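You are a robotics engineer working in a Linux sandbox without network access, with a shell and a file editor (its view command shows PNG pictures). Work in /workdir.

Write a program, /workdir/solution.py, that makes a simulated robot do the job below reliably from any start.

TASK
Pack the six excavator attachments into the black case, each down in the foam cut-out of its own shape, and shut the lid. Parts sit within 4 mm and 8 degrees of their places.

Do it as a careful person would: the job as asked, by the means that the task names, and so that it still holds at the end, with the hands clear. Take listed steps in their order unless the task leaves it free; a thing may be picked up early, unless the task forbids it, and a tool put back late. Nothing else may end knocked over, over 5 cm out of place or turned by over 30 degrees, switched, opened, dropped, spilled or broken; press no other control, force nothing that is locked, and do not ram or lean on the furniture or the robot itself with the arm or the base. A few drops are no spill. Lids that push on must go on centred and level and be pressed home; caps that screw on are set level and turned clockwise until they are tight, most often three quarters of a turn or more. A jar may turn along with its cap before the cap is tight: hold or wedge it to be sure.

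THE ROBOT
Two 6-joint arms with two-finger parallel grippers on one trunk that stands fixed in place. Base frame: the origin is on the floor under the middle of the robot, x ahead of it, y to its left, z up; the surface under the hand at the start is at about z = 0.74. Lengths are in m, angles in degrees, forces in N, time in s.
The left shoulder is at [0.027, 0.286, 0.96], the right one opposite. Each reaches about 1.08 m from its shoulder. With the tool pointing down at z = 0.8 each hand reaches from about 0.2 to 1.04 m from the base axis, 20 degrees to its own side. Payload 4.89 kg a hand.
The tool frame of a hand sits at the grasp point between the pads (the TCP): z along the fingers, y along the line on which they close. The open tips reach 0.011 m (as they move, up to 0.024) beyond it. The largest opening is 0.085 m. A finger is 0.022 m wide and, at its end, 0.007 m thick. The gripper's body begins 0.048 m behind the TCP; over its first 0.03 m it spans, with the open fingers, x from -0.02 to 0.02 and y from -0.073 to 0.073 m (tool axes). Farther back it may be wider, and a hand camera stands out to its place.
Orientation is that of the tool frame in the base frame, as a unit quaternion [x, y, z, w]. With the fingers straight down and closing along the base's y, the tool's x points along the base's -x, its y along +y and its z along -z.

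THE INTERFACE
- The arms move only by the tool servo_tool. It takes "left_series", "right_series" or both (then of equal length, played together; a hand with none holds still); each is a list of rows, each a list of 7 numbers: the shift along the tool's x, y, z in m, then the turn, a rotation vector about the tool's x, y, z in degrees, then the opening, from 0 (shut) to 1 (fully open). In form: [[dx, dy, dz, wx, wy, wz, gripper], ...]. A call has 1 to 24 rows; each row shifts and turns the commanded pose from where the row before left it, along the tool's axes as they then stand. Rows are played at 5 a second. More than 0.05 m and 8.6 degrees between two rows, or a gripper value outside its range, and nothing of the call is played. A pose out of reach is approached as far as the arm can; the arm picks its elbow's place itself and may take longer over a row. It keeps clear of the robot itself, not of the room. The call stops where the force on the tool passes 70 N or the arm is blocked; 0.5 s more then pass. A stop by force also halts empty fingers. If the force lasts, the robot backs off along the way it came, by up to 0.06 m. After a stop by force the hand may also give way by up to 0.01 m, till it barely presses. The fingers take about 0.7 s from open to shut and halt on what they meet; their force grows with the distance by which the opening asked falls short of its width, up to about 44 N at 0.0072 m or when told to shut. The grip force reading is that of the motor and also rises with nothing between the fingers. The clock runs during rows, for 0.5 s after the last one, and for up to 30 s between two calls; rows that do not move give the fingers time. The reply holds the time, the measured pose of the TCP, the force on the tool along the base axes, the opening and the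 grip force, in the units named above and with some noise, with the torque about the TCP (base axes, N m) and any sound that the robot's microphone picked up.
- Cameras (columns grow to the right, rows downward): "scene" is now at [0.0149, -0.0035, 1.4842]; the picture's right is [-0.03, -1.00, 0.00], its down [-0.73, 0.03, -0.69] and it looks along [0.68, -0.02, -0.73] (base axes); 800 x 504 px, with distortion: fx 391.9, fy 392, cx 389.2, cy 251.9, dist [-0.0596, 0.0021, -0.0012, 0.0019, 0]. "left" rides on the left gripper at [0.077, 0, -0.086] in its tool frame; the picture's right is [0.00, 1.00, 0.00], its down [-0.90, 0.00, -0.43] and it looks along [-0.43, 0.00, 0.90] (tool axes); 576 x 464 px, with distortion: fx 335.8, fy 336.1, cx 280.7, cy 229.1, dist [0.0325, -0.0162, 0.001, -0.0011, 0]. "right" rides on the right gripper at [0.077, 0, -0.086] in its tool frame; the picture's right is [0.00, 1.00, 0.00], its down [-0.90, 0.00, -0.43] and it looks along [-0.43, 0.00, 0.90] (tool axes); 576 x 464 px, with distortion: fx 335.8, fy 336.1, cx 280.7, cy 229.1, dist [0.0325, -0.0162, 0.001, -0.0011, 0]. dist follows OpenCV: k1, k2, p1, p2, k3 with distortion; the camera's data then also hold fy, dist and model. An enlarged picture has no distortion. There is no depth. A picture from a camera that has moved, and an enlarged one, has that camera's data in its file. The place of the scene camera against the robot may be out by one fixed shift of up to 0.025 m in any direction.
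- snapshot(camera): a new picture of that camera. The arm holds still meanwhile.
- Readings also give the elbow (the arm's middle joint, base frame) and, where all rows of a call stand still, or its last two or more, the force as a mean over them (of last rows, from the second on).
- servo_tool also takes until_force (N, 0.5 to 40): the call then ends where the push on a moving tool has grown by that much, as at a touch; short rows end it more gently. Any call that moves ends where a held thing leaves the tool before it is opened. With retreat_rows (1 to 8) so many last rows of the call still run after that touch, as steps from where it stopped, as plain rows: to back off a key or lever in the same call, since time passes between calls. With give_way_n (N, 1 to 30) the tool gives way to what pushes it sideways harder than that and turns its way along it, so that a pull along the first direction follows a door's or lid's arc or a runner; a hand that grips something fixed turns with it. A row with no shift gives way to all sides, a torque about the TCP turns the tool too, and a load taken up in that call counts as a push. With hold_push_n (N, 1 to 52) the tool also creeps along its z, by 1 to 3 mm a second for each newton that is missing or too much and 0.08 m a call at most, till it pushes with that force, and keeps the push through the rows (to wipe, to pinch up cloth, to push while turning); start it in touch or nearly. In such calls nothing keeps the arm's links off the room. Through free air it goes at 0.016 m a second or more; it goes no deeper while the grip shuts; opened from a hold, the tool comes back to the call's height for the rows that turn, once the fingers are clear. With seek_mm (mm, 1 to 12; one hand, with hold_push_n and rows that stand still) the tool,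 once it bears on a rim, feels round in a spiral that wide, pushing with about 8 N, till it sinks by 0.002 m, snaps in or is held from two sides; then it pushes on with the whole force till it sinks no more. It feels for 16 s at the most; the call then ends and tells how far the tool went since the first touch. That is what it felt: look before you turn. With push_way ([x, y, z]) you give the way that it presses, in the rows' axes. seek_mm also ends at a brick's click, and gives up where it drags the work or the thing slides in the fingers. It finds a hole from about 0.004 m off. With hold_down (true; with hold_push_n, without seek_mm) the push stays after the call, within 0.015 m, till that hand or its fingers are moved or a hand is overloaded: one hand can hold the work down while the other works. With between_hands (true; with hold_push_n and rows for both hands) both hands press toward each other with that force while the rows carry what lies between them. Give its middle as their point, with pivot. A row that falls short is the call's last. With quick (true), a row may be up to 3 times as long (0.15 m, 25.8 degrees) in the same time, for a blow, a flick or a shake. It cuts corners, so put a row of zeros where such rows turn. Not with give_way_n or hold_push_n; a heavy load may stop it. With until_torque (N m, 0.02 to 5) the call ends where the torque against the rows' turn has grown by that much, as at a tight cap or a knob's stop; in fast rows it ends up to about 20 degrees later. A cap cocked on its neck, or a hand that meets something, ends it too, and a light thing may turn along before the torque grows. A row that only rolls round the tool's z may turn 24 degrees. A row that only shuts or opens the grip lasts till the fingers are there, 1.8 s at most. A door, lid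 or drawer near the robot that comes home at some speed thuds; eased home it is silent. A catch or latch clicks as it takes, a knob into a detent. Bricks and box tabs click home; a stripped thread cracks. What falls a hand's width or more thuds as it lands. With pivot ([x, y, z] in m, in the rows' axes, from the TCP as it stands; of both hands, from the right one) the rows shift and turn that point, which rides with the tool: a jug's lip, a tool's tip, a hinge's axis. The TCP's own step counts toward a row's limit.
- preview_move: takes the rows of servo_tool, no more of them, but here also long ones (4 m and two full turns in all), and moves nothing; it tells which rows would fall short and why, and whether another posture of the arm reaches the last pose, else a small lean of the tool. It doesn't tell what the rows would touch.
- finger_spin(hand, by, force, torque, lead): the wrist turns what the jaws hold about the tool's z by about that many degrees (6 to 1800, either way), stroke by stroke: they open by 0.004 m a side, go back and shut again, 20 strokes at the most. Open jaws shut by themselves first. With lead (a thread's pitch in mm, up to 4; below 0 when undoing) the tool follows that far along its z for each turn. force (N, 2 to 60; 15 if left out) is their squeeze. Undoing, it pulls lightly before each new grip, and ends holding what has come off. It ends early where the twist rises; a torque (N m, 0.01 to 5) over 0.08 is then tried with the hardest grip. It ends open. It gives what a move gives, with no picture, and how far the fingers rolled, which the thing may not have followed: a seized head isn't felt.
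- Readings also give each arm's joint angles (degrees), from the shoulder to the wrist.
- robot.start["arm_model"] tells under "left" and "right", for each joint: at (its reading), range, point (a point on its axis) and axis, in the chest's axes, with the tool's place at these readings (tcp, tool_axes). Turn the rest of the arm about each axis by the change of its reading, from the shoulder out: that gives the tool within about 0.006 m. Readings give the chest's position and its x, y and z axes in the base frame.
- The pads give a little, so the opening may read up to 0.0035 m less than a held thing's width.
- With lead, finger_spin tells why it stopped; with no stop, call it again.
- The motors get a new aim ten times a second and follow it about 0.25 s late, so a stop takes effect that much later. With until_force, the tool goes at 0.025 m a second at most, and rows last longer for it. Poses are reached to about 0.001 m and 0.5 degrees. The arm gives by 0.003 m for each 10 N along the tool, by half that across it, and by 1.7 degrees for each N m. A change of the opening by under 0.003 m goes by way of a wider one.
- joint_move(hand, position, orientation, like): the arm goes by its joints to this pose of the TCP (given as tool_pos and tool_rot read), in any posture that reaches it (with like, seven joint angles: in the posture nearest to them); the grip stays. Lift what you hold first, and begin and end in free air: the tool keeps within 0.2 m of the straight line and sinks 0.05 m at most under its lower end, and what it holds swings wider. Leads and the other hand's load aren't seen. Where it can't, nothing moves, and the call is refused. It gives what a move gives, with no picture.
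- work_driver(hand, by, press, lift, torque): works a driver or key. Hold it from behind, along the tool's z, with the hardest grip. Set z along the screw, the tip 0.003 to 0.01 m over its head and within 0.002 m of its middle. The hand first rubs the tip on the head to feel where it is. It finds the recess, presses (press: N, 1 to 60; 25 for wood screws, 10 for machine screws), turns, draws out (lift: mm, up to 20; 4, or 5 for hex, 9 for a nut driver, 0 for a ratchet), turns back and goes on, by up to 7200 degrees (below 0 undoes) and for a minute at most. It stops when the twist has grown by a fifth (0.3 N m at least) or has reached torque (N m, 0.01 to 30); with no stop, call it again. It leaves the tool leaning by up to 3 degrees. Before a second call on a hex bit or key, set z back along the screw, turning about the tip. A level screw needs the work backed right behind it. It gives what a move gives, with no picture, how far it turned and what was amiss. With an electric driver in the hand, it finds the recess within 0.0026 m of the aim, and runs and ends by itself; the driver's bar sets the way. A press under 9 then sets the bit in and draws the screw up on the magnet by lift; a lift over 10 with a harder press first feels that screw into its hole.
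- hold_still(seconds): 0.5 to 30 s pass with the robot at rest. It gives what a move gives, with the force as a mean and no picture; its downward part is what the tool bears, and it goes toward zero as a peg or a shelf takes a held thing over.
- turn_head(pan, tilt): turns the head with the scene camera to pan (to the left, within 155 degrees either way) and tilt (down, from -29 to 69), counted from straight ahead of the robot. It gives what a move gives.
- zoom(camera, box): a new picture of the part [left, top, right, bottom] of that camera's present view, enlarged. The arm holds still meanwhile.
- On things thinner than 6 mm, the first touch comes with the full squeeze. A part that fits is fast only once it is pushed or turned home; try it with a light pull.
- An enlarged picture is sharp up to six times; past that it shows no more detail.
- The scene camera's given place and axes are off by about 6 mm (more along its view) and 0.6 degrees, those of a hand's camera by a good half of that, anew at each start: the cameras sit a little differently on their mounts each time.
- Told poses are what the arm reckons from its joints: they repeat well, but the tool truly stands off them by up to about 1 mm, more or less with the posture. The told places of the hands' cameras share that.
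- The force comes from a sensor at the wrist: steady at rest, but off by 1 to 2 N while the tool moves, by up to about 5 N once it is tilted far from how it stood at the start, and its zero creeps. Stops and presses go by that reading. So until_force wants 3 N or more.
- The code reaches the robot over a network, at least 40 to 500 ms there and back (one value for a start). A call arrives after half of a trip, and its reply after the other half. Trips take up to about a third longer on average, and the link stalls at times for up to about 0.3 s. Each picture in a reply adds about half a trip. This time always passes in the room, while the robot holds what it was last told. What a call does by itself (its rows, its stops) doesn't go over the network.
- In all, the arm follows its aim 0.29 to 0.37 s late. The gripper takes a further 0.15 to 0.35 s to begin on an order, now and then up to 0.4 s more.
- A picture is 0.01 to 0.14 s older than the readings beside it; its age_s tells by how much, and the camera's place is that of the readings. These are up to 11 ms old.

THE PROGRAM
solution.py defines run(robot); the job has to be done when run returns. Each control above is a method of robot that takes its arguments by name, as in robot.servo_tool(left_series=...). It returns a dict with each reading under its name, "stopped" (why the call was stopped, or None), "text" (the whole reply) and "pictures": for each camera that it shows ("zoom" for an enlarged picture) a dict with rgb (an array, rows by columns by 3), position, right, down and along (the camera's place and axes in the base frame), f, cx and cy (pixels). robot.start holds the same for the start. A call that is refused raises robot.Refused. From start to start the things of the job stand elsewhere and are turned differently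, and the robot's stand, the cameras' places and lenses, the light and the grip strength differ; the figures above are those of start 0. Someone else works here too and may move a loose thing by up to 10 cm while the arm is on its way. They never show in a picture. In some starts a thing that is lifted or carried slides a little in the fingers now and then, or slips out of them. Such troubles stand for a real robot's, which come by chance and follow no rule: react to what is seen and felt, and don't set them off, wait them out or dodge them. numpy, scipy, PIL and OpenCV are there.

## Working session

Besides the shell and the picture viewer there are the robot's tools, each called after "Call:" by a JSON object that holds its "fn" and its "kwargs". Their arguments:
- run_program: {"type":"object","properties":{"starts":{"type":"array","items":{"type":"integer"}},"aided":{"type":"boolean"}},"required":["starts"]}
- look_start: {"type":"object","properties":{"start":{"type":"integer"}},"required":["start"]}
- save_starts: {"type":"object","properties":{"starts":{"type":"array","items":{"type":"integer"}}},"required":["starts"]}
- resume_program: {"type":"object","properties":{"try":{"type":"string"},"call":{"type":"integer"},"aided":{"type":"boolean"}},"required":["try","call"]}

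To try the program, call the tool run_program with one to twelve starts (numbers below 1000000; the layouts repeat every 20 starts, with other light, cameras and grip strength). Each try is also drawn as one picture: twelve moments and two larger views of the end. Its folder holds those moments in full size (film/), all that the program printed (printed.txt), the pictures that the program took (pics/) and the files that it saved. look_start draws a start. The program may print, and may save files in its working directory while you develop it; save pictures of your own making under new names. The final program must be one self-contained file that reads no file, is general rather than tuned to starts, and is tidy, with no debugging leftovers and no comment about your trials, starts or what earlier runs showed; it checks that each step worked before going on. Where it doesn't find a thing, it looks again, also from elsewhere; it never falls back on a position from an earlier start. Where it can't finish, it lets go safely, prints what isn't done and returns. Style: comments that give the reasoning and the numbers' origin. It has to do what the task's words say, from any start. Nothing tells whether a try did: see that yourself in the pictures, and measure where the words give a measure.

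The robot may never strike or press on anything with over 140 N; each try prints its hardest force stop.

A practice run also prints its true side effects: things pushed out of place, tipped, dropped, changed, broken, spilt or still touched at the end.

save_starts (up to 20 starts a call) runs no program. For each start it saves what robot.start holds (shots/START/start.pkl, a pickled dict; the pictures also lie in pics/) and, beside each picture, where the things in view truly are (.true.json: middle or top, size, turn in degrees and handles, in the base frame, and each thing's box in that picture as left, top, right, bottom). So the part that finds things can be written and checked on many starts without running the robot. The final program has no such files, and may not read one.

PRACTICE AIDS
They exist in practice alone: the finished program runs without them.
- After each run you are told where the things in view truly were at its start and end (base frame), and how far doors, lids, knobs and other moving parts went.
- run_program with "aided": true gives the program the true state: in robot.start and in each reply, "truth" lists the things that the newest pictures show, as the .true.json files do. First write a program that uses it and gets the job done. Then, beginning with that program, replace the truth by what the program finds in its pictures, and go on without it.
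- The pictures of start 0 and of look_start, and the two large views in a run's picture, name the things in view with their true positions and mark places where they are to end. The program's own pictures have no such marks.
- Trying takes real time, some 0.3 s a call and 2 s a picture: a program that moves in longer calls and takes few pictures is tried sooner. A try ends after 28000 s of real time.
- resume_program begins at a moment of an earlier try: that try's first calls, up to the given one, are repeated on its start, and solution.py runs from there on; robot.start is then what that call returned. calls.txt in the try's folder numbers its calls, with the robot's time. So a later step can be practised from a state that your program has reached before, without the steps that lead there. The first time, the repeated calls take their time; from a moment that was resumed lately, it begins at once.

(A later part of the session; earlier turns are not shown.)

```bash
cd /workdir && cat src/20_vision.py
```

```text
# ------------------------------------------------------------------ pictures

def told_pose(picture):
    axes = np.c_[picture["right"], picture["down"], picture["along"]]
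    return frame(Rotation.from_matrix(axes).as_matrix(), picture["position"])


class Camera:
    """A camera's lens, its told place on its carrier, and the measured correction of that place."""

    def __init__(self, name, picture, carrier=np.eye(4)):
        self.name = name
        self.f, self.centre = picture["f"], np.array([picture["cx"], picture["cy"]])
        self.size = np.array(picture["rgb"].shape[1::-1])
        self.mount = inv(carrier) @ told_pose(picture)
        self.fix = np.eye(4)

    def pixels(self, carrier, points):
        p = carry(inv(carrier @ self.mount), points)
        return p[:, :2] / np.maximum(p[:, 2:], 0.02) * self.f + self.centre

    def box(self, carrier, points):
        """The part of the picture that holds these points; all of it if they are None or out of sight."""
        if points is not None:
            pixels = self.pixels(carrier, points)
            lo, hi = np.clip(pixels.min(0) - 12, 0, self.size), np.clip(pixels.max(0) + 12, 0, self.size)
            if (hi - lo).min() > 50:
                return np.r_[lo, hi].astype(int).tolist()
        return [0, 0, *self.size.tolist()]


class View:
    """An enlarged picture (these have no distortion). own lists what of the robot stands in it."""

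    def __init__(self, picture, camera, own=()):
        self.camera, self.own = camera, list(own)
        self.rgb, self.told = picture["rgb"], told_pose(picture)
        self.f, self.centre = picture["f"], np.array([picture["cx"], picture["cy"]])
        self.size = np.array(self.rgb.shape[1::-1])
        # The square root evens out the contrast of edges in light and in shade.
        self.smooth = cv2.GaussianBlur(np.sqrt(self.rgb.astype(np.float32) / 255 + 0.01), (0, 0), 0.7)
        self.wood = wood_tone(tones(self.rgb[::4, ::4]))

    @property
    def pose(self):
        return self.told @ self.camera.fix

    def pixels(self, seen):
        """Pixels of points given in the camera's frame, and whether they are in the picture."""
        pixels = seen[:, :2] / np.maximum(seen[:, 2:], 1e-3) * self.f + self.centre
        return pixels, ((pixels > 3) & (pixels < self.size - 4)).all(1) & (seen[:, 2] > 0.02)

    def find_edges(self, pixels, normals, signs, reach):
        """How far along its normal, within reach pixels, each point has an edge, and how strong that is."""
        steps = np.arange(-reach - 1, reach + 1.01, 0.5)
        lines = pixels[:, None] + normals[:, None] * steps[:, None]
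        tangents = (normals[:, ::-1] * (1, -1))[:, None]
        profile = sum(cv2.remap(self.smooth, (lines + k * tangents).astype(np.float32), None, cv2.INTER_LINEAR,
                                borderMode=cv2.BORDER_REPLICATE) for k in range(-2, 3)) / 5
        slope, steps = profile[:, 2:] - profile[:, :-2], steps[2:-2]
        contrast = np.sqrt((slope ** 2).mean(2)) * (signs[:, None] * slope.sum(2) >= 0)
        before, peak, after = contrast[:, :-2], contrast[:, 1:-1], contrast[:, 2:]
        # 0.006 is just above the grain; a near edge is preferred to a somewhat stronger one farther off.
        merit = ((peak > before) & (peak >= after) & (peak > 0.006)) * peak ** 0.7 * np.exp(-1.65 * (steps / reach) ** 2)
        best = np.arange(len(pixels)), merit.argmax(1)
        a, b, c = before[best], peak[best], after[best]
        offset = steps[best[1]] + 0.25 * (a - c) / np.minimum(a - 2 * b + c, -1e-9)
        return np.where(merit[best] > 0, offset, 0), np.minimum(1, b / 0.035) * (merit[best] > 0)


# Colours are told by log(R/G) and log(B/G), which shade does not change. The paints' hues (degrees,
# in that plane, about grey), their tolerance and their least strength were read off pictures.
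PAINTS = {"red": (-9, 17, 0.45), "orange": (-47, 17, 0.7), "yellow": (-80, 15, 0.8), "green": (-146, 30, 0.35),
          "blue": (130, 30, 0.3)}
WOOD_TO_GREY = np.array([-0.11, 0.26])


def tones(rgb):
    r, g, b = np.moveaxis(np.log(rgb.astype(np.float32) + 4), -1, 0)
    return np.stack([r - g, b - g, g], -1)


def wood_tone(tone):
    """The table's tone in a picture; it stands in for the camera's white balance and exposure."""
    wood = (np.abs(tone[..., 0] - 0.13) < 0.14) & (np.abs(tone[..., 1] + 0.31) < 0.16) & (tone[..., 2] > 4.2)
    return np.median(tone[wood], 0) if wood.mean() > 0.03 else np.r_[-WOOD_TO_GREY, 5.2]


def coloured(rgb, wood, colour):
    tone = tones(rgb) - wood
    off_grey = tone[..., :2] - WOOD_TO_GREY
    strength = np.linalg.norm(off_grey, axis=-1)
    if colour == "grey":  # nearer to grey than to the wood, or darker than any shadow on it
        nearer = tone[..., :2] @ WOOD_TO_GREY > 0.5 * WOOD_TO_GREY @ WOOD_TO_GREY
        return (nearer & (strength < 0.3) & (tone[..., 2] < -0.15)) | ((strength < 0.3) & (tone[..., 2] < -1.1))
    hue, tolerance, least = PAINTS[colour]
    return (np.abs(wrap(np.degrees(np.arctan2(off_grey[..., 1], off_grey[..., 0])) - hue)) < tolerance) & (strength > least)


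class Plan:
    """A picture redrawn from straight above, true to scale on the level z. Rows run along y."""

    def __init__(self, view, middle, half, z, cell, blockers=()):
        self.eye, self.z, self.cell = view.pose[:3, 3], z, cell
        self.corner = np.asarray(middle)[:2] - half
        x, y = np.meshgrid(*(self.corner[k] + np.arange(0, 2 * np.resize(half, 2)[k], cell) for k in (0, 1)))
        pixels, shown = view.pixels(carry(inv(view.pose), np.c_[x.ravel(), y.ravel(), np.full(x.size, z)]))
        self.rgb = cv2.remap(cv2.blur(view.rgb, (3, 3)), pixels.reshape(*x.shape, 2).astype(np.float32), None, cv2.INTER_LINEAR)
        hidden = np.zeros(x.shape, np.float32)
        for pose, shape in view.own + list(blockers):
            hidden += self.shadow(pose, shape.prisms, self.corner, x.shape)
        self.known = shown.reshape(x.shape) & (cv2.blur(hidden, (3, 3)) == 0)

    def cells(self, points, corner):
        """Where points appear on the level, in cells from corner."""
        d = points - self.eye
        return (self.eye[:2] + d[:, :2] * (self.z - self.eye[2]) / np.minimum(d[:, 2:], -0.003) - corner) / self.cell

    def shadow(self, pose, prisms, corner, size):
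        mask = np.zeros(size, np.float32)
        for prism in prisms:
            hull = cv2.convexHull(self.cells(carry(pose, prism.corners), corner).astype(np.float32))
            cv2.fillConvexPoly(mask, np.round(hull * 8).astype(np.int32), 1.0, shift=3)
        return mask


def overlap(image, template):
    return cv2.matchTemplate(image.astype(np.float32), template.astype(np.float32), cv2.TM_CCORR)


def leading(candidates, count, angle=20, distance=0.02):
    """The best few of (score, pose) that differ from each other."""
    kept = []
    for score, pose in sorted(candidates, key=lambda c: -c[0]):
        if all(d > distance or a > angle for d, a in (apart(pose, other) for _, other in kept)):
            kept.append((score, pose))
            if len(kept) == count:
                break
    return kept


# ------------------------------------------------------------------ fitting shapes to edges

class Foam:
    """The edges of the open case: its rim and the cut-outs that are still empty."""

    def __init__(self, names):
        self.names = list(names)
        loops = [(CUT_OUTS[name], z, name) for name in self.names for z in (FOAM, FLOOR)]
        loops += [(np.array(rect(-x, x, -y, y)) * MM, RIM, name)
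                  for name, (x, y) in (("inside", RIM_INSIDE), ("outside", RIM_OUTSIDE))]
        self.loops = []
        for outline, z, name in loops:
            corners = np.c_[outline, np.full(len(outline), z * MM)]
            self.loops.append((name, z, *along_edges(corners, np.roll(corners, -1, 0), 2 * MM)[1:]))

    def edges(self, eye):
        """As Shape.edges. Going out of a loop it gets darker from a cut-out's light floor, and lighter
        from its wall to the foam's top and from the foam to the rim."""
        found = []
        for name, z, points, ways in self.loops:
            rise = (eye - points) / (eye - points)[:, 2:]
            outward = rise[:, 0] * ways[:, 1] - rise[:, 1] * ways[:, 0]  # above 0: seen from outside the loop
            if name == "inside":
                seen, sign = outward > 0.02, 1
            elif name == "outside":
                seen, sign = outward < -0.02, 0
            elif z == FLOOR:
                seen, sign = (outward < -0.08) & within(CUT_OUTS[name], points + rise * (FOAM - FLOOR) * MM), -1
            else:
                seen, sign = (outward > 0.02) | (outward < -0.1), -np.sign(outward)
            found.append((points[seen], ways[seen], np.ones(seen.sum()), (sign + 0 * outward)[seen]))
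        return tuple(np.concatenate(column) for column in zip(*found))


def visible_edges(eye, shape, pose, blockers):
    """The shape's edges that blockers, a list of (pose, shape), leave in sight."""
    edges = shape.edges(carry(inv(pose), eye))
    free = np.ones(len(edges[0]), bool)
    for where, blocker in blockers:
        free[free] = ~blocker.hides(carry(inv(where) @ pose, edges[0][free]), carry(inv(where), eye), 1.5 * MM)
    return [column[free] for column in edges]


def spread(mm, degrees):
    return np.r_[np.resize(mm, 3) * MM, np.radians(np.resize(degrees, 3))]


# support: the share of its edges in sight that the picture bears out (0.6 to 0.9 where a thing is, under
# 0.45 where it is not); seen: how many edge points are in sight.
Fit = namedtuple("Fit", "pose support seen")


def fit(view, shape, guess, freedom, reach, blockers=(), axes=None):
    """Lays a shape's edges on a picture's. It may move by about freedom along and about axes (its own
    if None). The search for edges narrows from reach to 1 mm."""
    axes = guess if axes is None else axes
    to_camera, held, x = inv(view.pose) @ axes, inv(axes) @ guess, np.zeros(6)
    for width in np.r_[np.geomspace(reach, 1 * MM, 1 + int(2.5 * np.log2(reach / MM))), 1 * MM]:
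        edges = visible_edges(view.pose[:3, 3], shape, axes @ twist(x) @ held, view.own + list(blockers))
        T = to_camera @ twist(x) @ held
        pixels, shown = view.pixels(carry(T, edges[0]))
        if shown.sum() < 10:
            return Fit(guess, 0.0, 0)
        points, ways, weights, signs, pixels = (column[shown] for column in (*edges, pixels))
        normals = unit(view.pixels(carry(T, points + 1e-4 * ways))[0] - pixels)[:, ::-1] * (-1, 1)
        pixel = np.median(carry(T, points)[:, 2]) / view.f  # a pixel's size at the shape
        offsets, strengths = view.find_edges(pixels, normals, signs, max(2.5, width / pixel))
        slopes = np.array([((view.pixels(carry(to_camera @ twist(x + dx) @ held, points))[0] - pixels) * normals).sum(1)
                           for dx in np.eye(6) * 1e-6]).T * pixel / 1e-6
        dx = np.zeros(6)
        for _ in range(4):
            # Neighbouring points err alike, so each counts as good to 0.5 mm only; far misses fade out.
            misses = slopes @ dx - offsets * pixel
            w = weights * strengths / (1 + (misses / max(0.45 * width, pixel)) ** 2) ** 2 / max(0.5 * MM, pixel) ** 2
            dx = np.linalg.solve((slopes.T * w) @ slopes + np.diag(freedom ** -2.0),
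                                 slopes.T @ (w * offsets * pixel) - x / freedom ** 2)
        x = x + dx
    borne = weights * strengths * (np.abs(misses) < max(0.6 * MM, pixel))
    return Fit(axes @ twist(x) @ held, borne.sum() / max(weights.sum(), 30), len(points))


# ------------------------------------------------------------------ finding things

# The part of the table that the arms reach with the tool pointing down: middle and half lengths.
WORK_MIDDLE, WORK_HALF = np.array([0.72, 0.0]), np.array([0.4, 0.68])


def relief(grey, known, cell):
    """Brightness against that of the surroundings, about 2 cm around."""
    def blur(image):
        return cv2.GaussianBlur(image.astype(np.float32), (0, 0), 0.018 / cell)
    return np.clip(grey - blur(grey * known) / np.maximum(blur(known), 1e-3), -0.6, 0.6) * known


def find_case(view, foam, table_z, near=None):
    """Looks for the pattern of dark foam, bright rim and light cut-out floors, then fits their edges."""
    cell, half = 3 * MM, 0.2
    middle, reach = (WORK_MIDDLE, np.array([0.5, 0.6])) if near is None else (near[:2, 3], half + 0.14)
    plan = Plan(view, middle, reach, table_z + FOAM * MM, cell)
    image = relief(tones(plan.rgb)[..., 2], plan.known, cell)
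    size = (int(2 * half / cell),) * 2
    candidates = []
    for yaw in np.arange(0, 360, 4) if near is None else yaw_of(near) + np.arange(-44, 45, 4):
        case = flat(*middle, table_z, yaw)

        def drawn(outline, z):
            cells = plan.cells(carry(case, np.c_[outline, np.full(len(outline), z * MM)]), middle - half)
            return cv2.fillPoly(np.zeros(size, np.float32), [np.round(cells * 8).astype(np.int32)], 1.0, shift=3)
        whole, inside = (drawn(np.array(rect(-x, x, -y, y)) * MM, RIM) for x, y in (RIM_OUTSIDE, RIM_INSIDE))
        floors = sum(drawn(CUT_OUTS[name], FOAM) * drawn(CUT_OUTS[name], FLOOR) for name in foam.names)
        filled = sum(drawn(CUT_OUTS[name], FOAM) for name in CUT_OUTS if name not in foam.names)
        window = whole * (1 - filled)
        pattern = relief(whole - inside + 0.7 * floors, window > 0, cell)
        score = overlap(image, pattern) / np.sqrt((overlap(image ** 2, window) + 20) * (pattern ** 2).sum())
        _, best, _, at = cv2.minMaxLoc(score)
        candidates.append((best, flat(*(plan.corner + np.array(at) * cell + half), table_z, yaw)))
    # The height is left free: the head camera's told place may be out by 25 mm.
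    fits = [fit(view, foam, pose, spread((20, 20, 20), (0.5, 0.5, 5)), 8 * MM, [(lid_frame(pose), LID)])
            for _, pose in leading(candidates, 3)]
    return max(fits, key=lambda f: f.support * min(f.seen, 400))


def blobs(view, part, z, blockers, middle=WORK_MIDDLE, half=WORK_HALF):
    """Places where the picture has a patch of the part's colour and about its size, largest first."""
    cell = 2.5 * MM
    plan = Plan(view, middle, half, z, cell, blockers)
    mask = (coloured(plan.rgb, view.wood, part.colour) & plan.known).astype(np.uint8)
    mask = cv2.morphologyEx(cv2.morphologyEx(mask, cv2.MORPH_OPEN, np.ones((2, 2))), cv2.MORPH_CLOSE, np.ones((3, 3)))
    _, _, stats, centres = cv2.connectedComponentsWithStats(mask)
    area = stats[1:, cv2.CC_STAT_AREA] * cell ** 2
    # The parts cover 15 to 70 square cm, by the slant of the view.
    return [plan.corner + centres[1 + i] * cell for i in np.argsort(-area) if 6e-4 < area[i] < 1e-2]


def outline_matches(view, part, place, rests, blockers):
    """Slides the part's outline, in each of the poses rests, over its colour near place: (likeness, pose).
    Likeness is 1 where outline and patch cover each other exactly."""
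    cell, half, slack = 1.5 * MM, 0.095, 0.035
    z = np.mean([carry(rest, part.shape.corners)[:, 2].mean() for rest in rests])
    plan = Plan(view, place, half + slack, z, cell, blockers)
    paint, bare = (coloured(plan.rgb, view.wood, colour) & plan.known for colour in (part.colour, "grey"))
    size = (int(2 * half / cell),) * 2
    matches = []
    for rest in rests:
        pose = shift(*place) @ rest
        painted, steel = (plan.shadow(pose, [p for p in part.shape.prisms if p.painted == kind], place - half, size)
                          for kind in (True, False))
        whole = np.maximum(painted, steel)
        if part.colour == "grey":
            painted, steel = whole, 0 * steel
        on_steel = overlap(bare, steel)
        patch = overlap(paint, cv2.dilate(whole, np.ones((21, 21))))  # paint up to 15 mm outside counts against it
        # What is hidden counts a quarter against it, so that an outline cannot win by lying out of sight.
        outline = overlap(0.25 + 0.75 * plan.known, whole)
        _, best, _, at = cv2.minMaxLoc(2 * (overlap(paint, painted) + on_steel) / (outline + patch + on_steel))
        matches.append((best, shift(*(np.array(at) * cell - slack)) @ pose))
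    return matches


Find = namedtuple("Find", "pose likeness support")


def find_part(view, part, place, z, blockers):
    """The part's pose near place, standing as it does in the case, on a surface at the height z."""
    yaws = [0] if len(part.turns) > 2 else np.arange(0, 360 / len(part.turns), 7.5)
    rests = [flat(0, 0, z, yaw) for yaw in yaws]
    matches = leading(outline_matches(view, part, place, rests, blockers), 3)
    finds = []
    for likeness, pose in matches:
        if likeness > max(0.5, matches[0][0] - 0.08):
            result = fit(view, part.shape, pose, spread((8, 8, 0.5), (0.3, 0.3, 8)), 4 * MM, blockers)
            finds.append(Find(result.pose, likeness, result.support))
    return max(finds, key=lambda f: f.likeness + f.support, default=None)


def lid_angle(view, case, angles):
    """The lid's angle, searched around the given ones, and its support."""
    only_hinge = spread(0.7, (3, 0.1, 0.1))
    best = max((fit(view, LID, lid_frame(case, angle), only_hinge, 5 * MM, [(case, BASE)]) for angle in angles),
               key=lambda f: f.support)
    lid = inv(case) @ best.pose
    return np.degrees(np.arctan2(lid[1, 2], lid[2, 2])), best.support


def calibrate(sightings, table_z):
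    """Corrects the hand cameras' places from (view, the case's pose as it found it); gives the case's pose.
    Seen with the hand turned various ways, the case stays put only if the correction is right."""
    cameras = list(dict.fromkeys(view.camera for view, _ in sightings))
    seen = [inv(view.pose) @ pose for view, pose in sightings]
    middle = np.mean([pose[:3, 3] for _, pose in sightings], 0)
    # Upright views cannot tell the table's height from a camera's, so the given height stands
    # unless they differ from it by more than the camera can be off.
    guess = flat(*middle[:2], table_z if abs(middle[2] - table_z) < 0.01 else middle[2], yaw_of(sightings[0][1]))

    def misfit(x):
        case, fixes = guess @ twist(x[:6]), x[6:].reshape(-1, 6)
        errors = [untwist(inv(case) @ view.told @ twist(fixes[cameras.index(view.camera)]) @ pose)
                  for (view, _), pose in zip(sightings, seen)]
        return np.r_[x[:6] / spread((50, 50, 0.3), (0.03, 0.03, 10)), (fixes / spread(3, 0.4)).ravel(),
                     (np.array(errors) / spread(0.5, 0.12)).ravel()]
    x = least_squares(misfit, np.zeros(6 + 6 * len(cameras)), loss="soft_l1", f_scale=2, x_scale=0.003).x
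    for camera, fix in zip(cameras, x[6:].reshape(-1, 6)):
        camera.fix = twist(fix)
    return guess @ twist(x[:6])
```

```bash
cd /workdir && cat src/30_arm.py src/40_motion.py
```

```text
# ------------------------------------------------------------------ the arms and their room

FULL_OPENING = 0.085
DOWN = frame(np.diag([-1.0, 1.0, -1.0]))  # the tool pointing down, its camera on the robot's side


def tip_reach(opening):
    """How far the fingertips pass the TCP: the 57 mm links swing them from 24 mm (shut) to 11 mm (open)."""
    return 0.0243 - 0.057 + np.sqrt(0.057 ** 2 - (opening / 2 - 0.006) ** 2)


FINGER_BALLS = 20  # so many of the hand's balls, the first, are the fingers themselves


def hand_balls(opening):
    """Balls (x, y, z, radius) in the tool frame that cover the gripper, read off pictures of its sides."""
    u, t, k = opening / 2 / MM, tip_reach(opening) / MM, opening / FULL_OPENING
    balls = [(x, s * (u + y), t, 0) for s in (1, -1) for x in (-11, 11) for y in (0, 7)]
    balls += [(x, s * (u + 6.5), t - z, 7) for s in (1, -1) for x in (-5, 5) for z in (11, 24, 37)]
    for s in (1, -1):
        outer = np.linspace((u + 22, t - 48), (55 + 9 * k, -62 - 24 * k), 4)
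        inner = np.linspace((u + 6, t - 46), (13, -76), 3)
        balls += [(0, s * y, z, 9) for y, z in outer]
        balls += [(x, s * y, z, 8) for y, z in inner for x in (-11, 11)]
        balls += [(0, s * 22, -85, 21)]
    balls += [(0, 0, -68, 21), (81, 0, -102, 21), (55, 0, -118, 10), (-42, 0, -95, 17), (-42, 0, -110, 17),
              (-41, 0, -177, 7)]
    balls += [(0, 0, z, 39.5) for z in range(-125, -270, -18)]
    return np.array(balls) * MM


def finger_shape(opening):
    """The fingers as the hand's own camera sees them: what they may hide."""
    u, t = opening / 2 / MM, tip_reach(opening) / MM
    prisms = [box(-21, 21, -45, 45, -100, -47)]
    for s in (1, -1):
        prisms += [box(-11.2, 11.2, s * u, s * (u + 13), t - 42, t),
                   Prism("x", -20, 20, [(s * (u - 3), t - 40), (s * (u + 30), t - 38), (s * 75, -90), (s * 5, -75)])]
    return Shape(prisms, 1.0)


class Arm:
    """Closed-form kinematics of one arm in the posture it starts in: elbow up, wrist towards the robot."""

    def __init__(self, model, chest):
        point, axis = np.array(model["point"]) + chest, np.array(model["axis"])

        def across(a, b):
            return np.linalg.norm(np.cross(point[a] - point[b], axis[1]))
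        self.shoulder = np.r_[point[0, :2], point[1, 2]]
        self.upper, self.fore = across(3, 1), across(4, 3)
        self.offset = (point[5] - point[0]) @ axis[1]
        self.wrist = abs((point[6] - point[5]) @ axis[5])
        self.tool = abs((np.array(model["tcp"]) + chest - point[5]) @ axis[6])

    def solve(self, tools):
        """For tool poses: reach to spare (m; below 0 if there is no sound posture), the last joint's
        angle and balls that cover the wrist, the forearm and the elbow."""
        z = tools[:, :3, 2]
        centre = tools[:, :3, 3] - self.tool * z
        d = centre - self.shoulder
        radius = np.maximum(np.hypot(d[:, 0], d[:, 1]), 0.15)
        heading = np.arctan2(d[:, 1], d[:, 0]) - np.arcsin(self.offset / radius)
        ahead = np.c_[np.cos(heading), np.sin(heading), 0 * heading]
        left = np.c_[-np.sin(heading), np.cos(heading), 0 * heading]
        link = unit(np.cross(z, left))
        wrist2 = centre - self.wrist * link
        wrist1 = wrist2 - self.offset * left
        span = wrist1 - self.shoulder
        length = np.linalg.norm(span, axis=1)
        spare = self.upper + self.fore - length
        cosine = np.clip((self.upper ** 2 + length ** 2 - self.fore ** 2) / (2 * self.upper * length), -1, 1)
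        way = unit(span)
        elbow = self.shoulder + self.upper * (way * cosine[:, None] + np.cross(way, left) * np.sqrt(1 - cosine ** 2)[:, None])
        roll = np.degrees(np.arctan2(-(tools[:, :3, 1] * link).sum(1), -(tools[:, :3, 0] * link).sum(1)))
        # Not sound: the last joint near its stop (175 degrees), the tool near the wrist's axis or folded
        # back on the forearm, or the arm folded up close to the trunk.
        sound = ((np.abs(roll) < 170) & (np.abs((z * left).sum(1)) < 0.8) & (length > 0.25)
                 & ((z * unit(wrist1 - elbow)).sum(1) > -0.6) & ((link * ahead).sum(1) > -0.2))
        outward = -np.sign(self.offset) * left
        # Generous radii, since the wrist's sensor does not feel what these links touch: the housings
        # are 79 to 116 mm thick and stand 55 mm past their joints.
        chains = [(centre, wrist2 - 0.02 * link, 8, 0.048), (wrist2, wrist1 + 0.02 * outward, 9, 0.05),
                  (wrist1, elbow, 16, 0.061), (elbow, elbow - 0.16 * outward, 4, 0.065)]
        balls = [np.c_[a + (b - a) * t, np.full(len(z), r)] for a, b, n, r in chains for t in np.linspace(0, 1, n)]
        return np.where(sound, spare, -1.0), roll, np.stack(balls, 1)


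class Obstacles:
    """Boxes (the bounds of prisms, each in its own frame) and the table's top."""

    def __init__(self, table_z, groups):
        self.table_z = table_z
        self.groups = []
        for pose, prisms in groups:
            lo, hi = (np.array([bound(p.corners, 0) for p in prisms]) for bound in (np.min, np.max))
            self.groups.append((inv(pose), (lo + hi) / 2, (hi - lo) / 2, lo.min(0), hi.max(0)))

    def room(self, balls, enough=0.03):
        """The gap between each ball and the nearest obstacle; gaps over enough are not told apart."""
        flat_balls = balls.reshape(-1, 4)
        gap = np.minimum(flat_balls[:, 2] - flat_balls[:, 3] - self.table_z, enough)
        for to_local, middle, half, lo, hi in self.groups:
            p = carry(to_local, flat_balls[:, :3])
            near = np.flatnonzero(np.maximum(lo - p, p - hi).max(1) < flat_balls[:, 3] + enough)
            d = np.abs(p[near, None] - middle) - half
            distance = np.linalg.norm(np.maximum(d, 0), axis=2) + np.minimum(d.max(2), 0)
            gap[near] = np.minimum(gap[near], distance.min(1) - flat_balls[near, 3])
        return gap.reshape(balls.shape[:-1])


def placed(tools, balls):
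    centres = np.einsum("nij,kj->nki", tools[:, :3, :3], balls[:, :3]) + tools[:, None, :3, 3]
    return np.concatenate([centres, np.broadcast_to(balls[:, 3:], centres.shape[:2] + (1,))], 2)


def grip_frame(grip, flip, lean):
    """The tool's pose in the part's frame. It may lean about the line on which the fingers close; the
    tips are then raised by as much as their lower corner dips."""
    z = grip.z + 11 * abs(np.sin(np.radians(lean)))
    return (flat(grip.x * MM, grip.y * MM, z * MM, grip.direction - 90 + flip) @ DOWN @ turn("y", lean)
            @ shift(z=-tip_reach(grip.width * MM)))


# ------------------------------------------------------------------ moving

class Setback(Exception):
    """A step did not work out. It can be tried again from what the cameras then show."""


def to_chart(tool, near_yaw):
    """A tool pose as place, yaw (the one nearest near_yaw) and lean. On straight lines in these six
    numbers a thing that is held level stays level."""
    turned = Rotation.from_matrix((tool @ DOWN)[:3, :3])
    yaw = near_yaw + wrap(2 * np.degrees(np.arctan2(*turned.as_quat()[2:])) - near_yaw)
    return np.r_[tool[:3, 3], yaw, np.degrees((Rotation.from_euler("z", -yaw, degrees=True) * turned).as_rotvec()[:2])]


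def from_chart(q):
    zero = np.zeros(len(q))
    turned = (Rotation.from_rotvec(np.radians(np.c_[zero, zero, q[:, 3]]))
              * Rotation.from_rotvec(np.radians(np.c_[q[:, 4:], zero])))
    tools = np.tile(np.eye(4), (len(q), 1, 1))
    tools[:, :3, :3], tools[:, :3, 3] = turned.as_matrix(), q[:, :3]
    return tools @ DOWN


def chart_line(a, b, step, degrees):
    count = max(np.linalg.norm((b - a)[:3]) / step, (abs(b[3] - a[3]) + np.linalg.norm((b - a)[4:])) / degrees)
    return np.linspace(a, b, 2 + int(count))


class Space:
    """The room that one hand has, with its fingers at some opening and perhaps a load: (pose in the tool, shape)."""

    def __init__(self, arm, obstacles, opening, load=None):
        self.arm, self.obstacles, self.balls = arm, obstacles, hand_balls(opening)
        if load is not None:
            points = carry(load[0], load[1].points[::12])
            self.balls = np.r_[self.balls, np.c_[points, np.zeros(len(points))]]

    def gaps(self, tools):
        """At each tool pose: the fingers' gap, that of all the rest, the reach to spare and the last joint's angle."""
        tools = np.reshape(tools, (-1, 4, 4))
        spare, roll, links = self.arm.solve(tools)
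        gaps = self.obstacles.room(np.concatenate([placed(tools, self.balls), links], 1), 0.06)
        return gaps[:, :FINGER_BALLS].min(1), gaps[:, FINGER_BALLS:].min(1), spare, roll

    def room(self, tools):
        """The least gap at each tool pose, or -1 where the arm cannot take it."""
        fingers, rest, spare, _ = self.gaps(tools)
        return np.where(spare > 3 * MM, np.minimum(fingers, rest), -1.0)

    def strain(self, tools):
        """How awkward each tool pose is, from 0 to infinite. The fingers are placed to 1 mm and may come that
        near to things; the rest needs 7 mm and should have 20. Spare reach leaves room for corrections."""
        fingers, rest, spare, roll = self.gaps(tools)
        cost = (np.maximum(0, 5 - fingers / MM) + np.maximum(0, 20 - rest / MM) * 0.6
                + np.maximum(0, 35 - spare / MM) * 0.2 + (roll / 130) ** 2)
        return np.where((fingers > 1 * MM) & (rest > 7 * MM) & (spare > 6 * MM), cost, np.inf).reshape(np.shape(tools)[:-2])

    def chart(self, tool):
        """The last joint does not turn full circle, so the yaw is counted the way that it turns."""
        return to_chart(tool, self.arm.solve(tool[None])[1][0])

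    def route(self, start, goal, margin):
        """Corners, in the chart, of a short and low way that keeps margin off everything; None if there is none.
        Near ends that have less room it keeps as much as they have."""
        ends = np.array([self.chart(start), self.chart(goal)])
        end_room = np.maximum(self.room([start, goal]), -0.01) - 1.5 * MM

        def clear(q):
            away = np.linalg.norm(q[:, None, :3] - ends[:, :3], axis=2)
            return self.room(from_chart(q)) >= np.minimum(margin, (end_room + 0.1 * away).min(1))

        def straight(a, b):
            return clear(chart_line(a, b, 0.012, 5)[1:]).all()
        if straight(*ends):
            return ends
        # The way is sought among places over and behind both ends and on a grid, each in three attitudes.
        places = [tool[:3, 3] + (0, 0, up) - back * tool[:3, 2] for tool in (start, goal)
                  for up, back in ((0.015, 0), (0.03, 0), (0.06, 0), (0.12, 0), (0, 0.04), (0, 0.1), (0, 0.2))]
        low = max(ends[:, 2].min(), self.obstacles.table_z + 0.08)
        heights = np.r_[low, low + 0.03, self.obstacles.table_z + np.array([0.17, 0.25, 0.33, 0.41])]
        places += itertools.product(np.arange(0.35, 1.0, 0.08), np.arange(-0.48, 0.5, 0.08), heights)
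        nodes = np.array([np.r_[place, q[3:]] for q in (*ends, ends.mean(0)) for place in places])
        nodes = np.r_[ends, nodes[clear(nodes)]]
        pairs = cKDTree(nodes[:, :3]).query_pairs(0.125, output_type="ndarray")
        d = np.abs(nodes[pairs[:, 0]] - nodes[pairs[:, 1]])
        keep = (d[:, :3].sum(1) < 1e-6) | (d[:, 3:].sum(1) < 1e-6) | (pairs[:, 0] < 2)
        pairs = np.r_[pairs[keep], [(end, k) for end in (0, 1) for k in range(2, len(nodes))
                                    if 0.125 < np.linalg.norm(nodes[k, :3] - ends[end, :3]) < 0.25] or np.zeros((0, 2), int)]
        d = np.abs(nodes[pairs[:, 0]] - nodes[pairs[:, 1]])
        # Height costs extra, since what slips out falls that far.
        graph = csr_matrix((np.linalg.norm(d[:, :3], axis=1) + 2 * d[:, 2] + d[:, 3:].sum(1) / 2000 + 0.005, pairs.T),
                           (len(nodes),) * 2)
        checked = set()
        while True:
            before = dijkstra(graph, directed=False, indices=0, return_predecessors=True)[1]
            if before[1] < 0:
                return None
            path = [1]
            while path[0]:
                path.insert(0, before[path[0]])
            legs = {tuple(sorted(leg)) for leg in zip(path, path[1:])} - checked
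            checked |= legs
            blocked = [leg for leg in legs if not straight(*nodes[list(leg)])]
            if not blocked:
                break
            for leg in blocked:
                graph[leg] = np.inf
        corners = [0]
        while corners[-1] < len(path) - 1:
            at = corners[-1]
            corners.append(next(k for k in range(len(path) - 1, at, -1) if k == at + 1 or straight(nodes[path[at]], nodes[path[k]])))
        return nodes[path][corners]


class Hand:
    def __init__(self, robot, name):
        self.robot, self.name = robot, name
        self.side = 1 if name == "left" else -1
        self.arm = Arm(robot.start["arm_model"][name], np.array(robot.start["chest position"]))
        self.read(robot.start)
        self.aim, self.asked = self.pose, min(self.opening, FULL_OPENING)
        self.camera = Camera(name, robot.start["pictures"][name], self.pose)

    def read(self, reply):
        self.pose = frame(Rotation.from_quat(reply[self.name + "_tool_rot"]).as_matrix(), reply[self.name + "_tool_pos"])
        self.opening = reply[self.name + "_opening"]

    def play(self, tools, openings=None, **options):
        """One row for each tool pose, and one more to come to rest. Tells whether it got to the last."""
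        openings = [self.asked] * len(tools) if openings is None else list(openings)
        steps = list(zip([*tools, tools[-1]], [*openings, openings[-1]]))
        for first in range(0, len(steps), 24):
            rows = []
            for tool, self.asked in steps[first:first + 24]:
                step = untwist(inv(self.aim) @ tool)
                rows.append([*step[:3].tolist(), *np.degrees(step[3:]).tolist(), min(1.0, self.asked / FULL_OPENING)])
                self.aim = tool
            reply = self.robot.servo_tool(**{self.name + "_series": rows}, **options)
            self.read(reply)
            # Rows count from the last aim, which the arm meets to 1 mm and 0.5 degrees. If it is
            # farther off, or was stopped, the aim is taken from the readings.
            distance, angle = apart(self.pose, self.aim)
            self.aim = frame((self.pose if angle > 0.7 else self.aim)[:3, :3],
                             (self.pose if distance > 1.3 * MM or reply["stopped"] else self.aim)[:3, 3])
            if reply["stopped"] or distance > 0.012 or angle > 3 or "leant on" in reply["text"]:
                return False
        return True

    def move(self, tool, step=0.04, **options):
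        """A short, straight move."""
        start = to_chart(self.aim, 0)
        return self.play(from_chart(chart_line(start, to_chart(tool, start[3]), step, 8)[1:]), **options)

    def travel(self, goal, space, margin=0.02, step=0.04):
        corners = space.route(self.aim, goal, margin)
        if corners is None:
            raise Setback(f"the {self.name} hand has no free way")
        for a, b in zip(corners, corners[1:]):
            if not self.play(from_chart(chart_line(a, b, step, 8)[1:])):
                raise Setback(f"the {self.name} hand was stopped on its way")

    def fingers(self, opening):
        """Opens or shuts, and gives the fingers time: they start late by up to 0.75 s."""
        self.play([self.aim] * 3, [opening] * 3)

    def holding(self):
        """Shut fingers that are still apart have a part between them: the thinnest hold is 22 mm."""
        return self.asked == 0 and self.opening > 8 * MM

    def look(self, points=None):
        picture = self.robot.zoom(camera=self.name, box=self.camera.box(self.pose, points))["pictures"]["zoom"]
        return View(picture, self.camera, [(self.pose, finger_shape(self.opening))])

    def boxes(self):
        """The hand, wrist and forearm as obstacles for the other hand."""
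        links = self.arm.solve(self.pose[None])[2][0]
        groups = [placed(self.pose[None], hand_balls(self.opening))[0]] + np.array_split(links, 8)
        bounds = [np.c_[(g[:, :3] - g[:, 3:]).min(0), (g[:, :3] + g[:, 3:]).max(0)] / MM for g in groups]
        return [box(*b.ravel()) for b in bounds]
```

```bash
cd /workdir && sed -n 1,290p src/50_job.py
```

```text
# ------------------------------------------------------------------ the job

HIGH = 0.41  # over the table: the hands are then 13 cm above the open lid
STAND_OFF = 0.055  # from a grip back to where the hand looks at the part; the tips are over the tallest part
REACH_IN, LET_GO = 14 * MM, 6 * MM  # how much wider than a part the fingers go round it and leave it
LEANS = (0, 5, -5, 10, -10, 15, -15, 20, -20, 25, -25, 30, -30)
RELAY_COST = 7.0  # setting a part down to take it anew counts as much as a gap of 8 mm in place of 20
# Places from which a hand looks over its half of the table: x, y to its own side, height, lean to the middle.
LOOKOUTS = [(0.66, 0.34, HIGH, 0), (0.66, 0.17, HIGH, 10), (0.8, 0.33, 0.34, 12), (0.48, 0.2, HIGH, 0),
            (0.55, 0.48, HIGH, 0)]

# A way to move a part: the tool's poses at both ends, the part's pose in the tool, and whether it is
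# only set down on the table, to be taken anew.
Move = namedtuple("Move", "cost hand grip pick place held relay")


def lid_sweep(case, start, edge, lean, first_lean, swivel):
    """Tool poses and openings that take the lid down with an edge (0: front, 1 or -1: a side) loose between
    the fingers. One finger pushes it until its own weight takes over, at about 70 degrees; then it rests on
    the other's pad. The tool ends leaning outwards by lean, so that this pad is a ramp which lets the edge
    down as it draws away. first_lean and swivel tip the tool at the start, to bring it within reach."""
    rests = np.array([(0, 0), (7.5, 0), (LIP[2] - LID_FRONT, LIP[4])]) * MM  # wall and lip: inwards, upwards
    if edge == 0:  # the lip lets the fingertip stay outside the case to the very end
        origin, last, last_depth = shift(y=LID_FRONT * MM), 0.0, -1 * MM
    else:  # the fingertip has to leave the gap when that is 10 mm
        origin, last, last_depth = flat(edge * RIM_OUTSIDE[0] * MM, -0.17, 0, edge * 90), 3.5, 5 * MM
        rests = rests[:2]
    tools, openings = [], []
    # The last rows are 1 mm long, so that the lid comes home without a thud.
    for angle in np.r_[np.arange(start, last + 11, -2.5), last + np.arange(10, 3, -1), last + np.linspace(3, 0, 13)]:
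        slope = np.radians(np.interp(angle, (last, 55, LID_OPEN), (90 - lean, 0, -first_lean)))
        along, across = np.array([np.cos(slope), -np.sin(slope)]), np.array([np.sin(slope), np.cos(slope)])
        top = np.array([0, LID_THICK * MM])
        under = (rests @ across).min() - np.interp(angle, (75, 90), (0, 4 * MM))
        depth = max(0, top @ along) + np.interp(angle, (last, last + 20), (last_depth, 14 * MM))
        over = max(top @ across, (top[1] + depth * np.sin(slope)) / np.cos(slope))  # the top's corner or its face
        opening = min(FULL_OPENING, over - under + 7 * MM)
        tips = frame(np.c_[(-1, 0, 0), (0, *across), (0, *along)], (0, *(along * depth + across * (under + opening / 2))))
        aside = turn("z", swivel * np.sin(np.radians(min(angle, 90))) ** 2)
        tools.append(lid_frame(case, angle) @ origin @ aside @ tips @ shift(z=-tip_reach(opening)))
        openings.append(opening)
    outwards = -(case @ origin)[:3, 1]
    tools += [shift(*outwards * away) @ tools[-1] for away in np.arange(1, 17) * 1 * MM]
    return np.array(tools), np.array(openings + openings[-1:] * 16)


class Job:
    def __init__(self, robot):
        self.robot = robot
        self.hands = [Hand(robot, name) for name in HANDS]
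        self.head = Camera("scene", robot.start["pictures"]["scene"])
        self.table_z, self.case, self.lid = TABLE_Z, None, LID_OPEN
        self.packed = set()
        self.where = {}  # the poses of the other parts, as last seen
        self.trodden = []  # places where parts have lain: there is table under and between them
        self.failures = Counter()  # of (part, hand, grip)

    # -------------------------------------------------------------- what stands where

    def things(self, but=None):
        """(pose, shape) of the lid and of the parts."""
        poses = {**self.where, **{p.name: self.case @ p.seat for p in PARTS if p.name in self.packed}}
        return [(lid_frame(self.case, self.lid), LID)] + [
            (poses[p.name], p.shape) for p in PARTS if p.name in poses and p is not but]

    def obstacles(self, hand, but=None, lid=True):
        """What hand has to keep off. With None for hand, the other arm is left out: it will make way."""
        other = [(np.eye(4), h.boxes()) for h in self.hands if hand not in (h, None)]
        if self.case is None:  # then anything up to the lid's height may be anywhere
            return Obstacles(self.table_z + 0.27, other)
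        return Obstacles(self.table_z, other + [(self.case, BASE_BOXES)]
                         + [(lid_frame(self.case, self.lid), LID_BOXES)] * lid
                         + [(pose, shape.prisms) for pose, shape in self.things(but)[1:]])

    def space(self, hand, but=None, load=None):
        return Space(hand.arm, self.obstacles(hand, but), hand.opening, load)

    def foam(self):
        return Foam(name for name in CUT_OUTS if name not in self.packed)

    def in_case(self, place):
        return (np.abs(carry(inv(self.case), (*place[:2], 0))[:2]) < np.array(RIM_OUTSIDE) * MM).all()

    def rest(self, hand):
        """Takes a hand up and out to its own side."""
        pose = flat(0.42, 0.56 * hand.side, self.table_z + HIGH, -45 * hand.side) @ DOWN
        if apart(hand.pose, pose)[0] > 0.02:
            hand.travel(pose, self.space(hand), 0.03, 0.048)

    def make_way(self, hand):
        for other in self.hands:
            if other is not hand:
                self.rest(other)

    # -------------------------------------------------------------- looking

    def head_view(self):
        corners = [(*(WORK_MIDDLE + (WORK_HALF - 0.06) * s), self.table_z + z)
                   for s in itertools.product((1, -1), repeat=2) for z in (0, 0.05)]
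        picture = self.robot.zoom(camera="scene", box=self.head.box(np.eye(4), corners))["pictures"]["zoom"]
        return View(picture, self.head)

    def table_views(self):
        """Pictures of the table from one place after another, for as long as they are asked for."""
        yield self.head_view()
        for x, y, height, lean in LOOKOUTS:
            for hand in self.hands:
                pose = flat(x, y * hand.side, self.table_z + height, -90 * hand.side) @ DOWN @ turn("y", -lean)
                if y < 0.3 or self.case is not None:
                    self.make_way(hand)
                space = self.space(hand)
                if space.room(pose)[0] > 0.025:
                    hand.travel(pose, space, 0.03, 0.048)
                    yield hand.look()

    def case_views(self, hand):
        """Up to three pictures of the case, with all its foam in sight and the hand turned as many ways as can be."""
        self.make_way(hand)
        foam, space, best = Foam(CUT_OUTS), self.space(hand), {}
        for yaw, lean, distance in itertools.product(range(-150, 151, 30), (0, 15, -15), (0.29, 0.36)):
            tool = turn("z", yaw) @ DOWN @ turn("y", lean)
            camera = tool @ hand.camera.mount
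            # The foam goes a little above the picture's middle, clear of the fingers.
            tool[:3, 3] = carry(self.case, (0, 0, FOAM * MM)) - carry(camera, (0, -0.12 * distance, distance))
            if space.room(tool)[0] > 0.045:
                eye = (tool @ hand.camera.mount)[:3, 3]
                points = visible_edges(eye, foam, self.case, [self.things()[0], (tool, finger_shape(hand.opening))])[0]
                pixels = hand.camera.pixels(tool, carry(self.case, points))
                shown = ((pixels > 0) & (pixels < hand.camera.size)).all(1).sum()
                share = shown / len(foam.edges(carry(inv(self.case), eye))[0]) - 0.3 * distance
                if yaw not in best or share > best[yaw][0]:
                    best[yaw] = share, tool

        def merit(yaws):
            return min(best[yaw][0] for yaw in yaws) - abs(np.exp(1j * np.radians(yaws)).mean())
        for yaw in sorted(max(itertools.combinations(best, min(3, len(best))), key=merit) if best else (),
                          key=lambda yaw: yaw * hand.side):
            hand.travel(best[yaw][1], self.space(hand), 0.04, 0.048)
            yield hand.look(carry(self.case, BASE.corners * (1.3, 1.4, 1)))

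    def all_case_views(self):
        """The hand that is nearer to the case looks first."""
        for hand in sorted(self.hands, key=lambda h: apart(h.pose, self.case)[0]):
            yield from self.case_views(hand)

    def case_in(self, view, near=None):
        result = find_case(view, self.foam(), self.table_z, near)
        return result.pose if result.support > 0.55 and result.seen > 200 else None

    def follow_case(self, view, blockers):
        """The case's pose as a close picture shows it. It is light and may have been nudged."""
        def trial(x=0, y=0):
            return fit(view, self.foam(), self.case @ shift(x * MM, y * MM), spread((1.5, 1.5, 0.5), (0.1, 0.1, 0.5)),
                       3 * MM, blockers)
        best = trial()
        if best.support < 0.7 or apart(best.pose, self.case)[0] > 2 * MM:
            other = max(itertools.starmap(trial, itertools.product((-8, -4, 0, 4, 8), repeat=2)), key=lambda f: f.support)
            best = other if other.support > best.support + 0.06 else best
        if best.support < 0.5:
            raise Setback("the case is not where it was")
        if apart(best.pose, self.case)[0] > 2 * MM:
            self.case = level(best.pose, self.table_z)
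        return best.pose

    def survey(self):
        """Finds the case, measures it and the cameras' places, and notes the parts that were in sight."""
        for hand in self.hands:
            hand.move(shift(z=max(0.0, self.table_z + HIGH - hand.pose[2, 3])) @ hand.aim)
        views, cases = [], []
        for view in self.table_views():
            views.append(view)
            cases.append(self.case_in(view))
            if len(views) >= 3 and any(case is not None for case in cases):
                break
        else:
            raise Setback("the open case was not found")
        self.case = level([case for case in cases if case is not None][-1], self.table_z)
        sightings = []
        for view in self.all_case_views():
            case = self.case_in(view, self.case)
            if case is not None:
                sightings.append((view, fit(view, self.foam(), case, spread(5, 2), 2 * MM, self.things()).pose))
        if len(sightings) < 3:
            raise Setback("the case could not be measured")
        self.case = calibrate(sightings, self.table_z)
        self.table_z = self.case[2, 3]
        if cases[0] is not None:
            self.head.fix = inv(views[0].told) @ self.case @ inv(cases[0]) @ views[0].pose
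        for part in PARTS:
            finds = [find for find in (self.sight(view, part) for view in views) if find]
            if finds:
                self.where[part.name] = max(finds, key=lambda f: f.likeness + f.support).pose

    def sight(self, view, part, middle=WORK_MIDDLE, half=WORK_HALF):
        """The part as this picture shows it, or None."""
        lid = self.things()[:1]
        blockers = lid + [(self.case, BASE)] * (part.colour == "grey")
        finds = [find_part(view, part, place, self.table_z + self.in_case(place) * FOAM * MM, blockers)
                 for place in blobs(view, part, self.table_z + 0.025, blockers, middle, half)[:4]]
        finds = [f for f in finds if f and f.likeness > 0.65 and f.support > 0.5]
        return max(finds, key=lambda f: f.likeness + f.support, default=None)

    def lost(self):
        return [part for part in PARTS if part.name not in self.packed and part.name not in self.where]

    def note_lost(self, view):
        for part in self.lost():
            find = self.sight(view, part)
            if find:
                self.where[part.name] = find.pose

    def search(self):
        """Looks from place after place until it is known where every part is."""
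        for view in self.table_views():
            self.note_lost(view)
            if not self.lost():
                return

    def seated(self, view, case, part):
        """Whether the picture shows the part down in its cut-out, within the 4 mm and 8 degrees asked for."""
        seat = case @ part.seat
        result = fit(view, part.shape, seat, spread(1.5, (2, 2, 3)), 3 * MM, self.things(part) + [(case, BASE)])
        distance, angle = apart(result.pose, seat)
        return result.support > 0.55 and distance < 3.2 * MM and (tilt_of(result.pose) if part.name == "magnet" else angle) < 6

    def review(self):
        """Looks where the case stands now and which parts are down in it."""
        confirmed = None
        for view in self.all_case_views():
            case = self.case_in(view, self.case)
            if case is not None:
                self.case = level(case, self.table_z)
                confirmed = (confirmed or set()) | {
                    part.name for part in PARTS if part.name not in self.where and self.seated(view, case, part)}
                if confirmed >= self.packed:
                    break
        if confirmed is None:
            raise Setback("the case is not where it was")
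        self.packed = confirmed
        self.note_lost(view)

    # -------------------------------------------------------------- choosing a move

    def rate(self, part, pose, taking):
        """For each hand, grip, flip and lean: the tool's pose to take the part from pose or to leave it
        there, and how awkward that is."""
        obstacles, tools, costs = self.obstacles(None, part), [], []
        for hand, grip in itertools.product(self.hands, part.grips):
            space = Space(hand.arm, obstacles, grip.width * MM + (REACH_IN if taking else LET_GO))
            grips = np.array([grip_frame(grip, flip, lean) for flip in (0, 180) for lean in LEANS])
            at = np.array([pose @ turn("z", t) @ grips for t in part.turns])
            stages = [at, shift(z=0.02) @ at, at @ shift(z=-STAND_OFF) if taking else shift(z=0.04) @ at]
            cost = space.strain(stages).max(0)
            best = cost.argmin(0), np.arange(len(grips))
            tools += list(at[best])
            costs += list(cost[best])
        return np.array(tools), np.array(costs)

    def spots(self, part):
        """Poses on free table, where both hands reach well, in which the part could be set down."""
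        known = np.r_[self.trodden or np.zeros((0, 2)), carry(self.case, BASE.corners * 0.8)[:, :2],
                      [pose[:2, 3] for pose in self.where.values()]]
        grid = np.array(list(itertools.product(np.arange(0.4, 0.9, 0.02), np.arange(-0.5, 0.5, 0.02))))
        grid = grid[within(cv2.convexHull(known.astype(np.float32))[:, 0], grid)]
        # A ball on the table stands for the part; it keeps 25 mm from other things, for the fingers.
        radius = np.linalg.norm(part.shape.corners[:, :2], axis=1).max() + 0.025
        obstacles = self.obstacles(None, part)
        obstacles.table_z = 0.0
        grid = grid[obstacles.room(np.c_[grid, np.tile((self.table_z + 0.03, radius), (len(grid), 1))]) > 0]
        places = leading([(-abs(y) - max(x, 0.55), shift(x, y, self.table_z)) for x, y in grid], 6, distance=0.09)
        yaws = [0] if len(part.turns) > 2 else np.arange(0, 360 / len(part.turns), 45)
        return [place @ turn("z", yaw) for _, place in places for yaw in yaws]

    def choose(self, part, relay=True):
        """The best way to take the part to its cut-out, or to a spot from which that goes better; or None."""
        holds = list(itertools.product(self.hands, part.grips, (0, 180), LEANS))
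        # Leaning pads touch less of the part.
        own = np.array([grip.penalty + lean ** 2 / 150 + 4 * self.failures[part.name, hand.name, grip]
                        for hand, grip, _, lean in holds])
        picks, to_pick = self.rate(part, self.where[part.name], True)
        for k, (hand, *_) in enumerate(holds):  # a hand keeps to its own side, and to where it already stands
            distance, angle = apart(picks[k] @ shift(z=-STAND_OFF), hand.pose)
            to_pick[k] += own[k] + 2 - 4 * hand.side * picks[k, 1, 3] - 1.5 * (distance < 0.03 and angle < 12)

        def best(places, costs, by_relay):
            k = costs.argmin()
            return Move(costs[k], *holds[k][:2], picks[k], places[k], inv(grip_frame(*holds[k][1:])), by_relay)
        places, to_place = self.rate(part, self.case @ part.seat, False)
```

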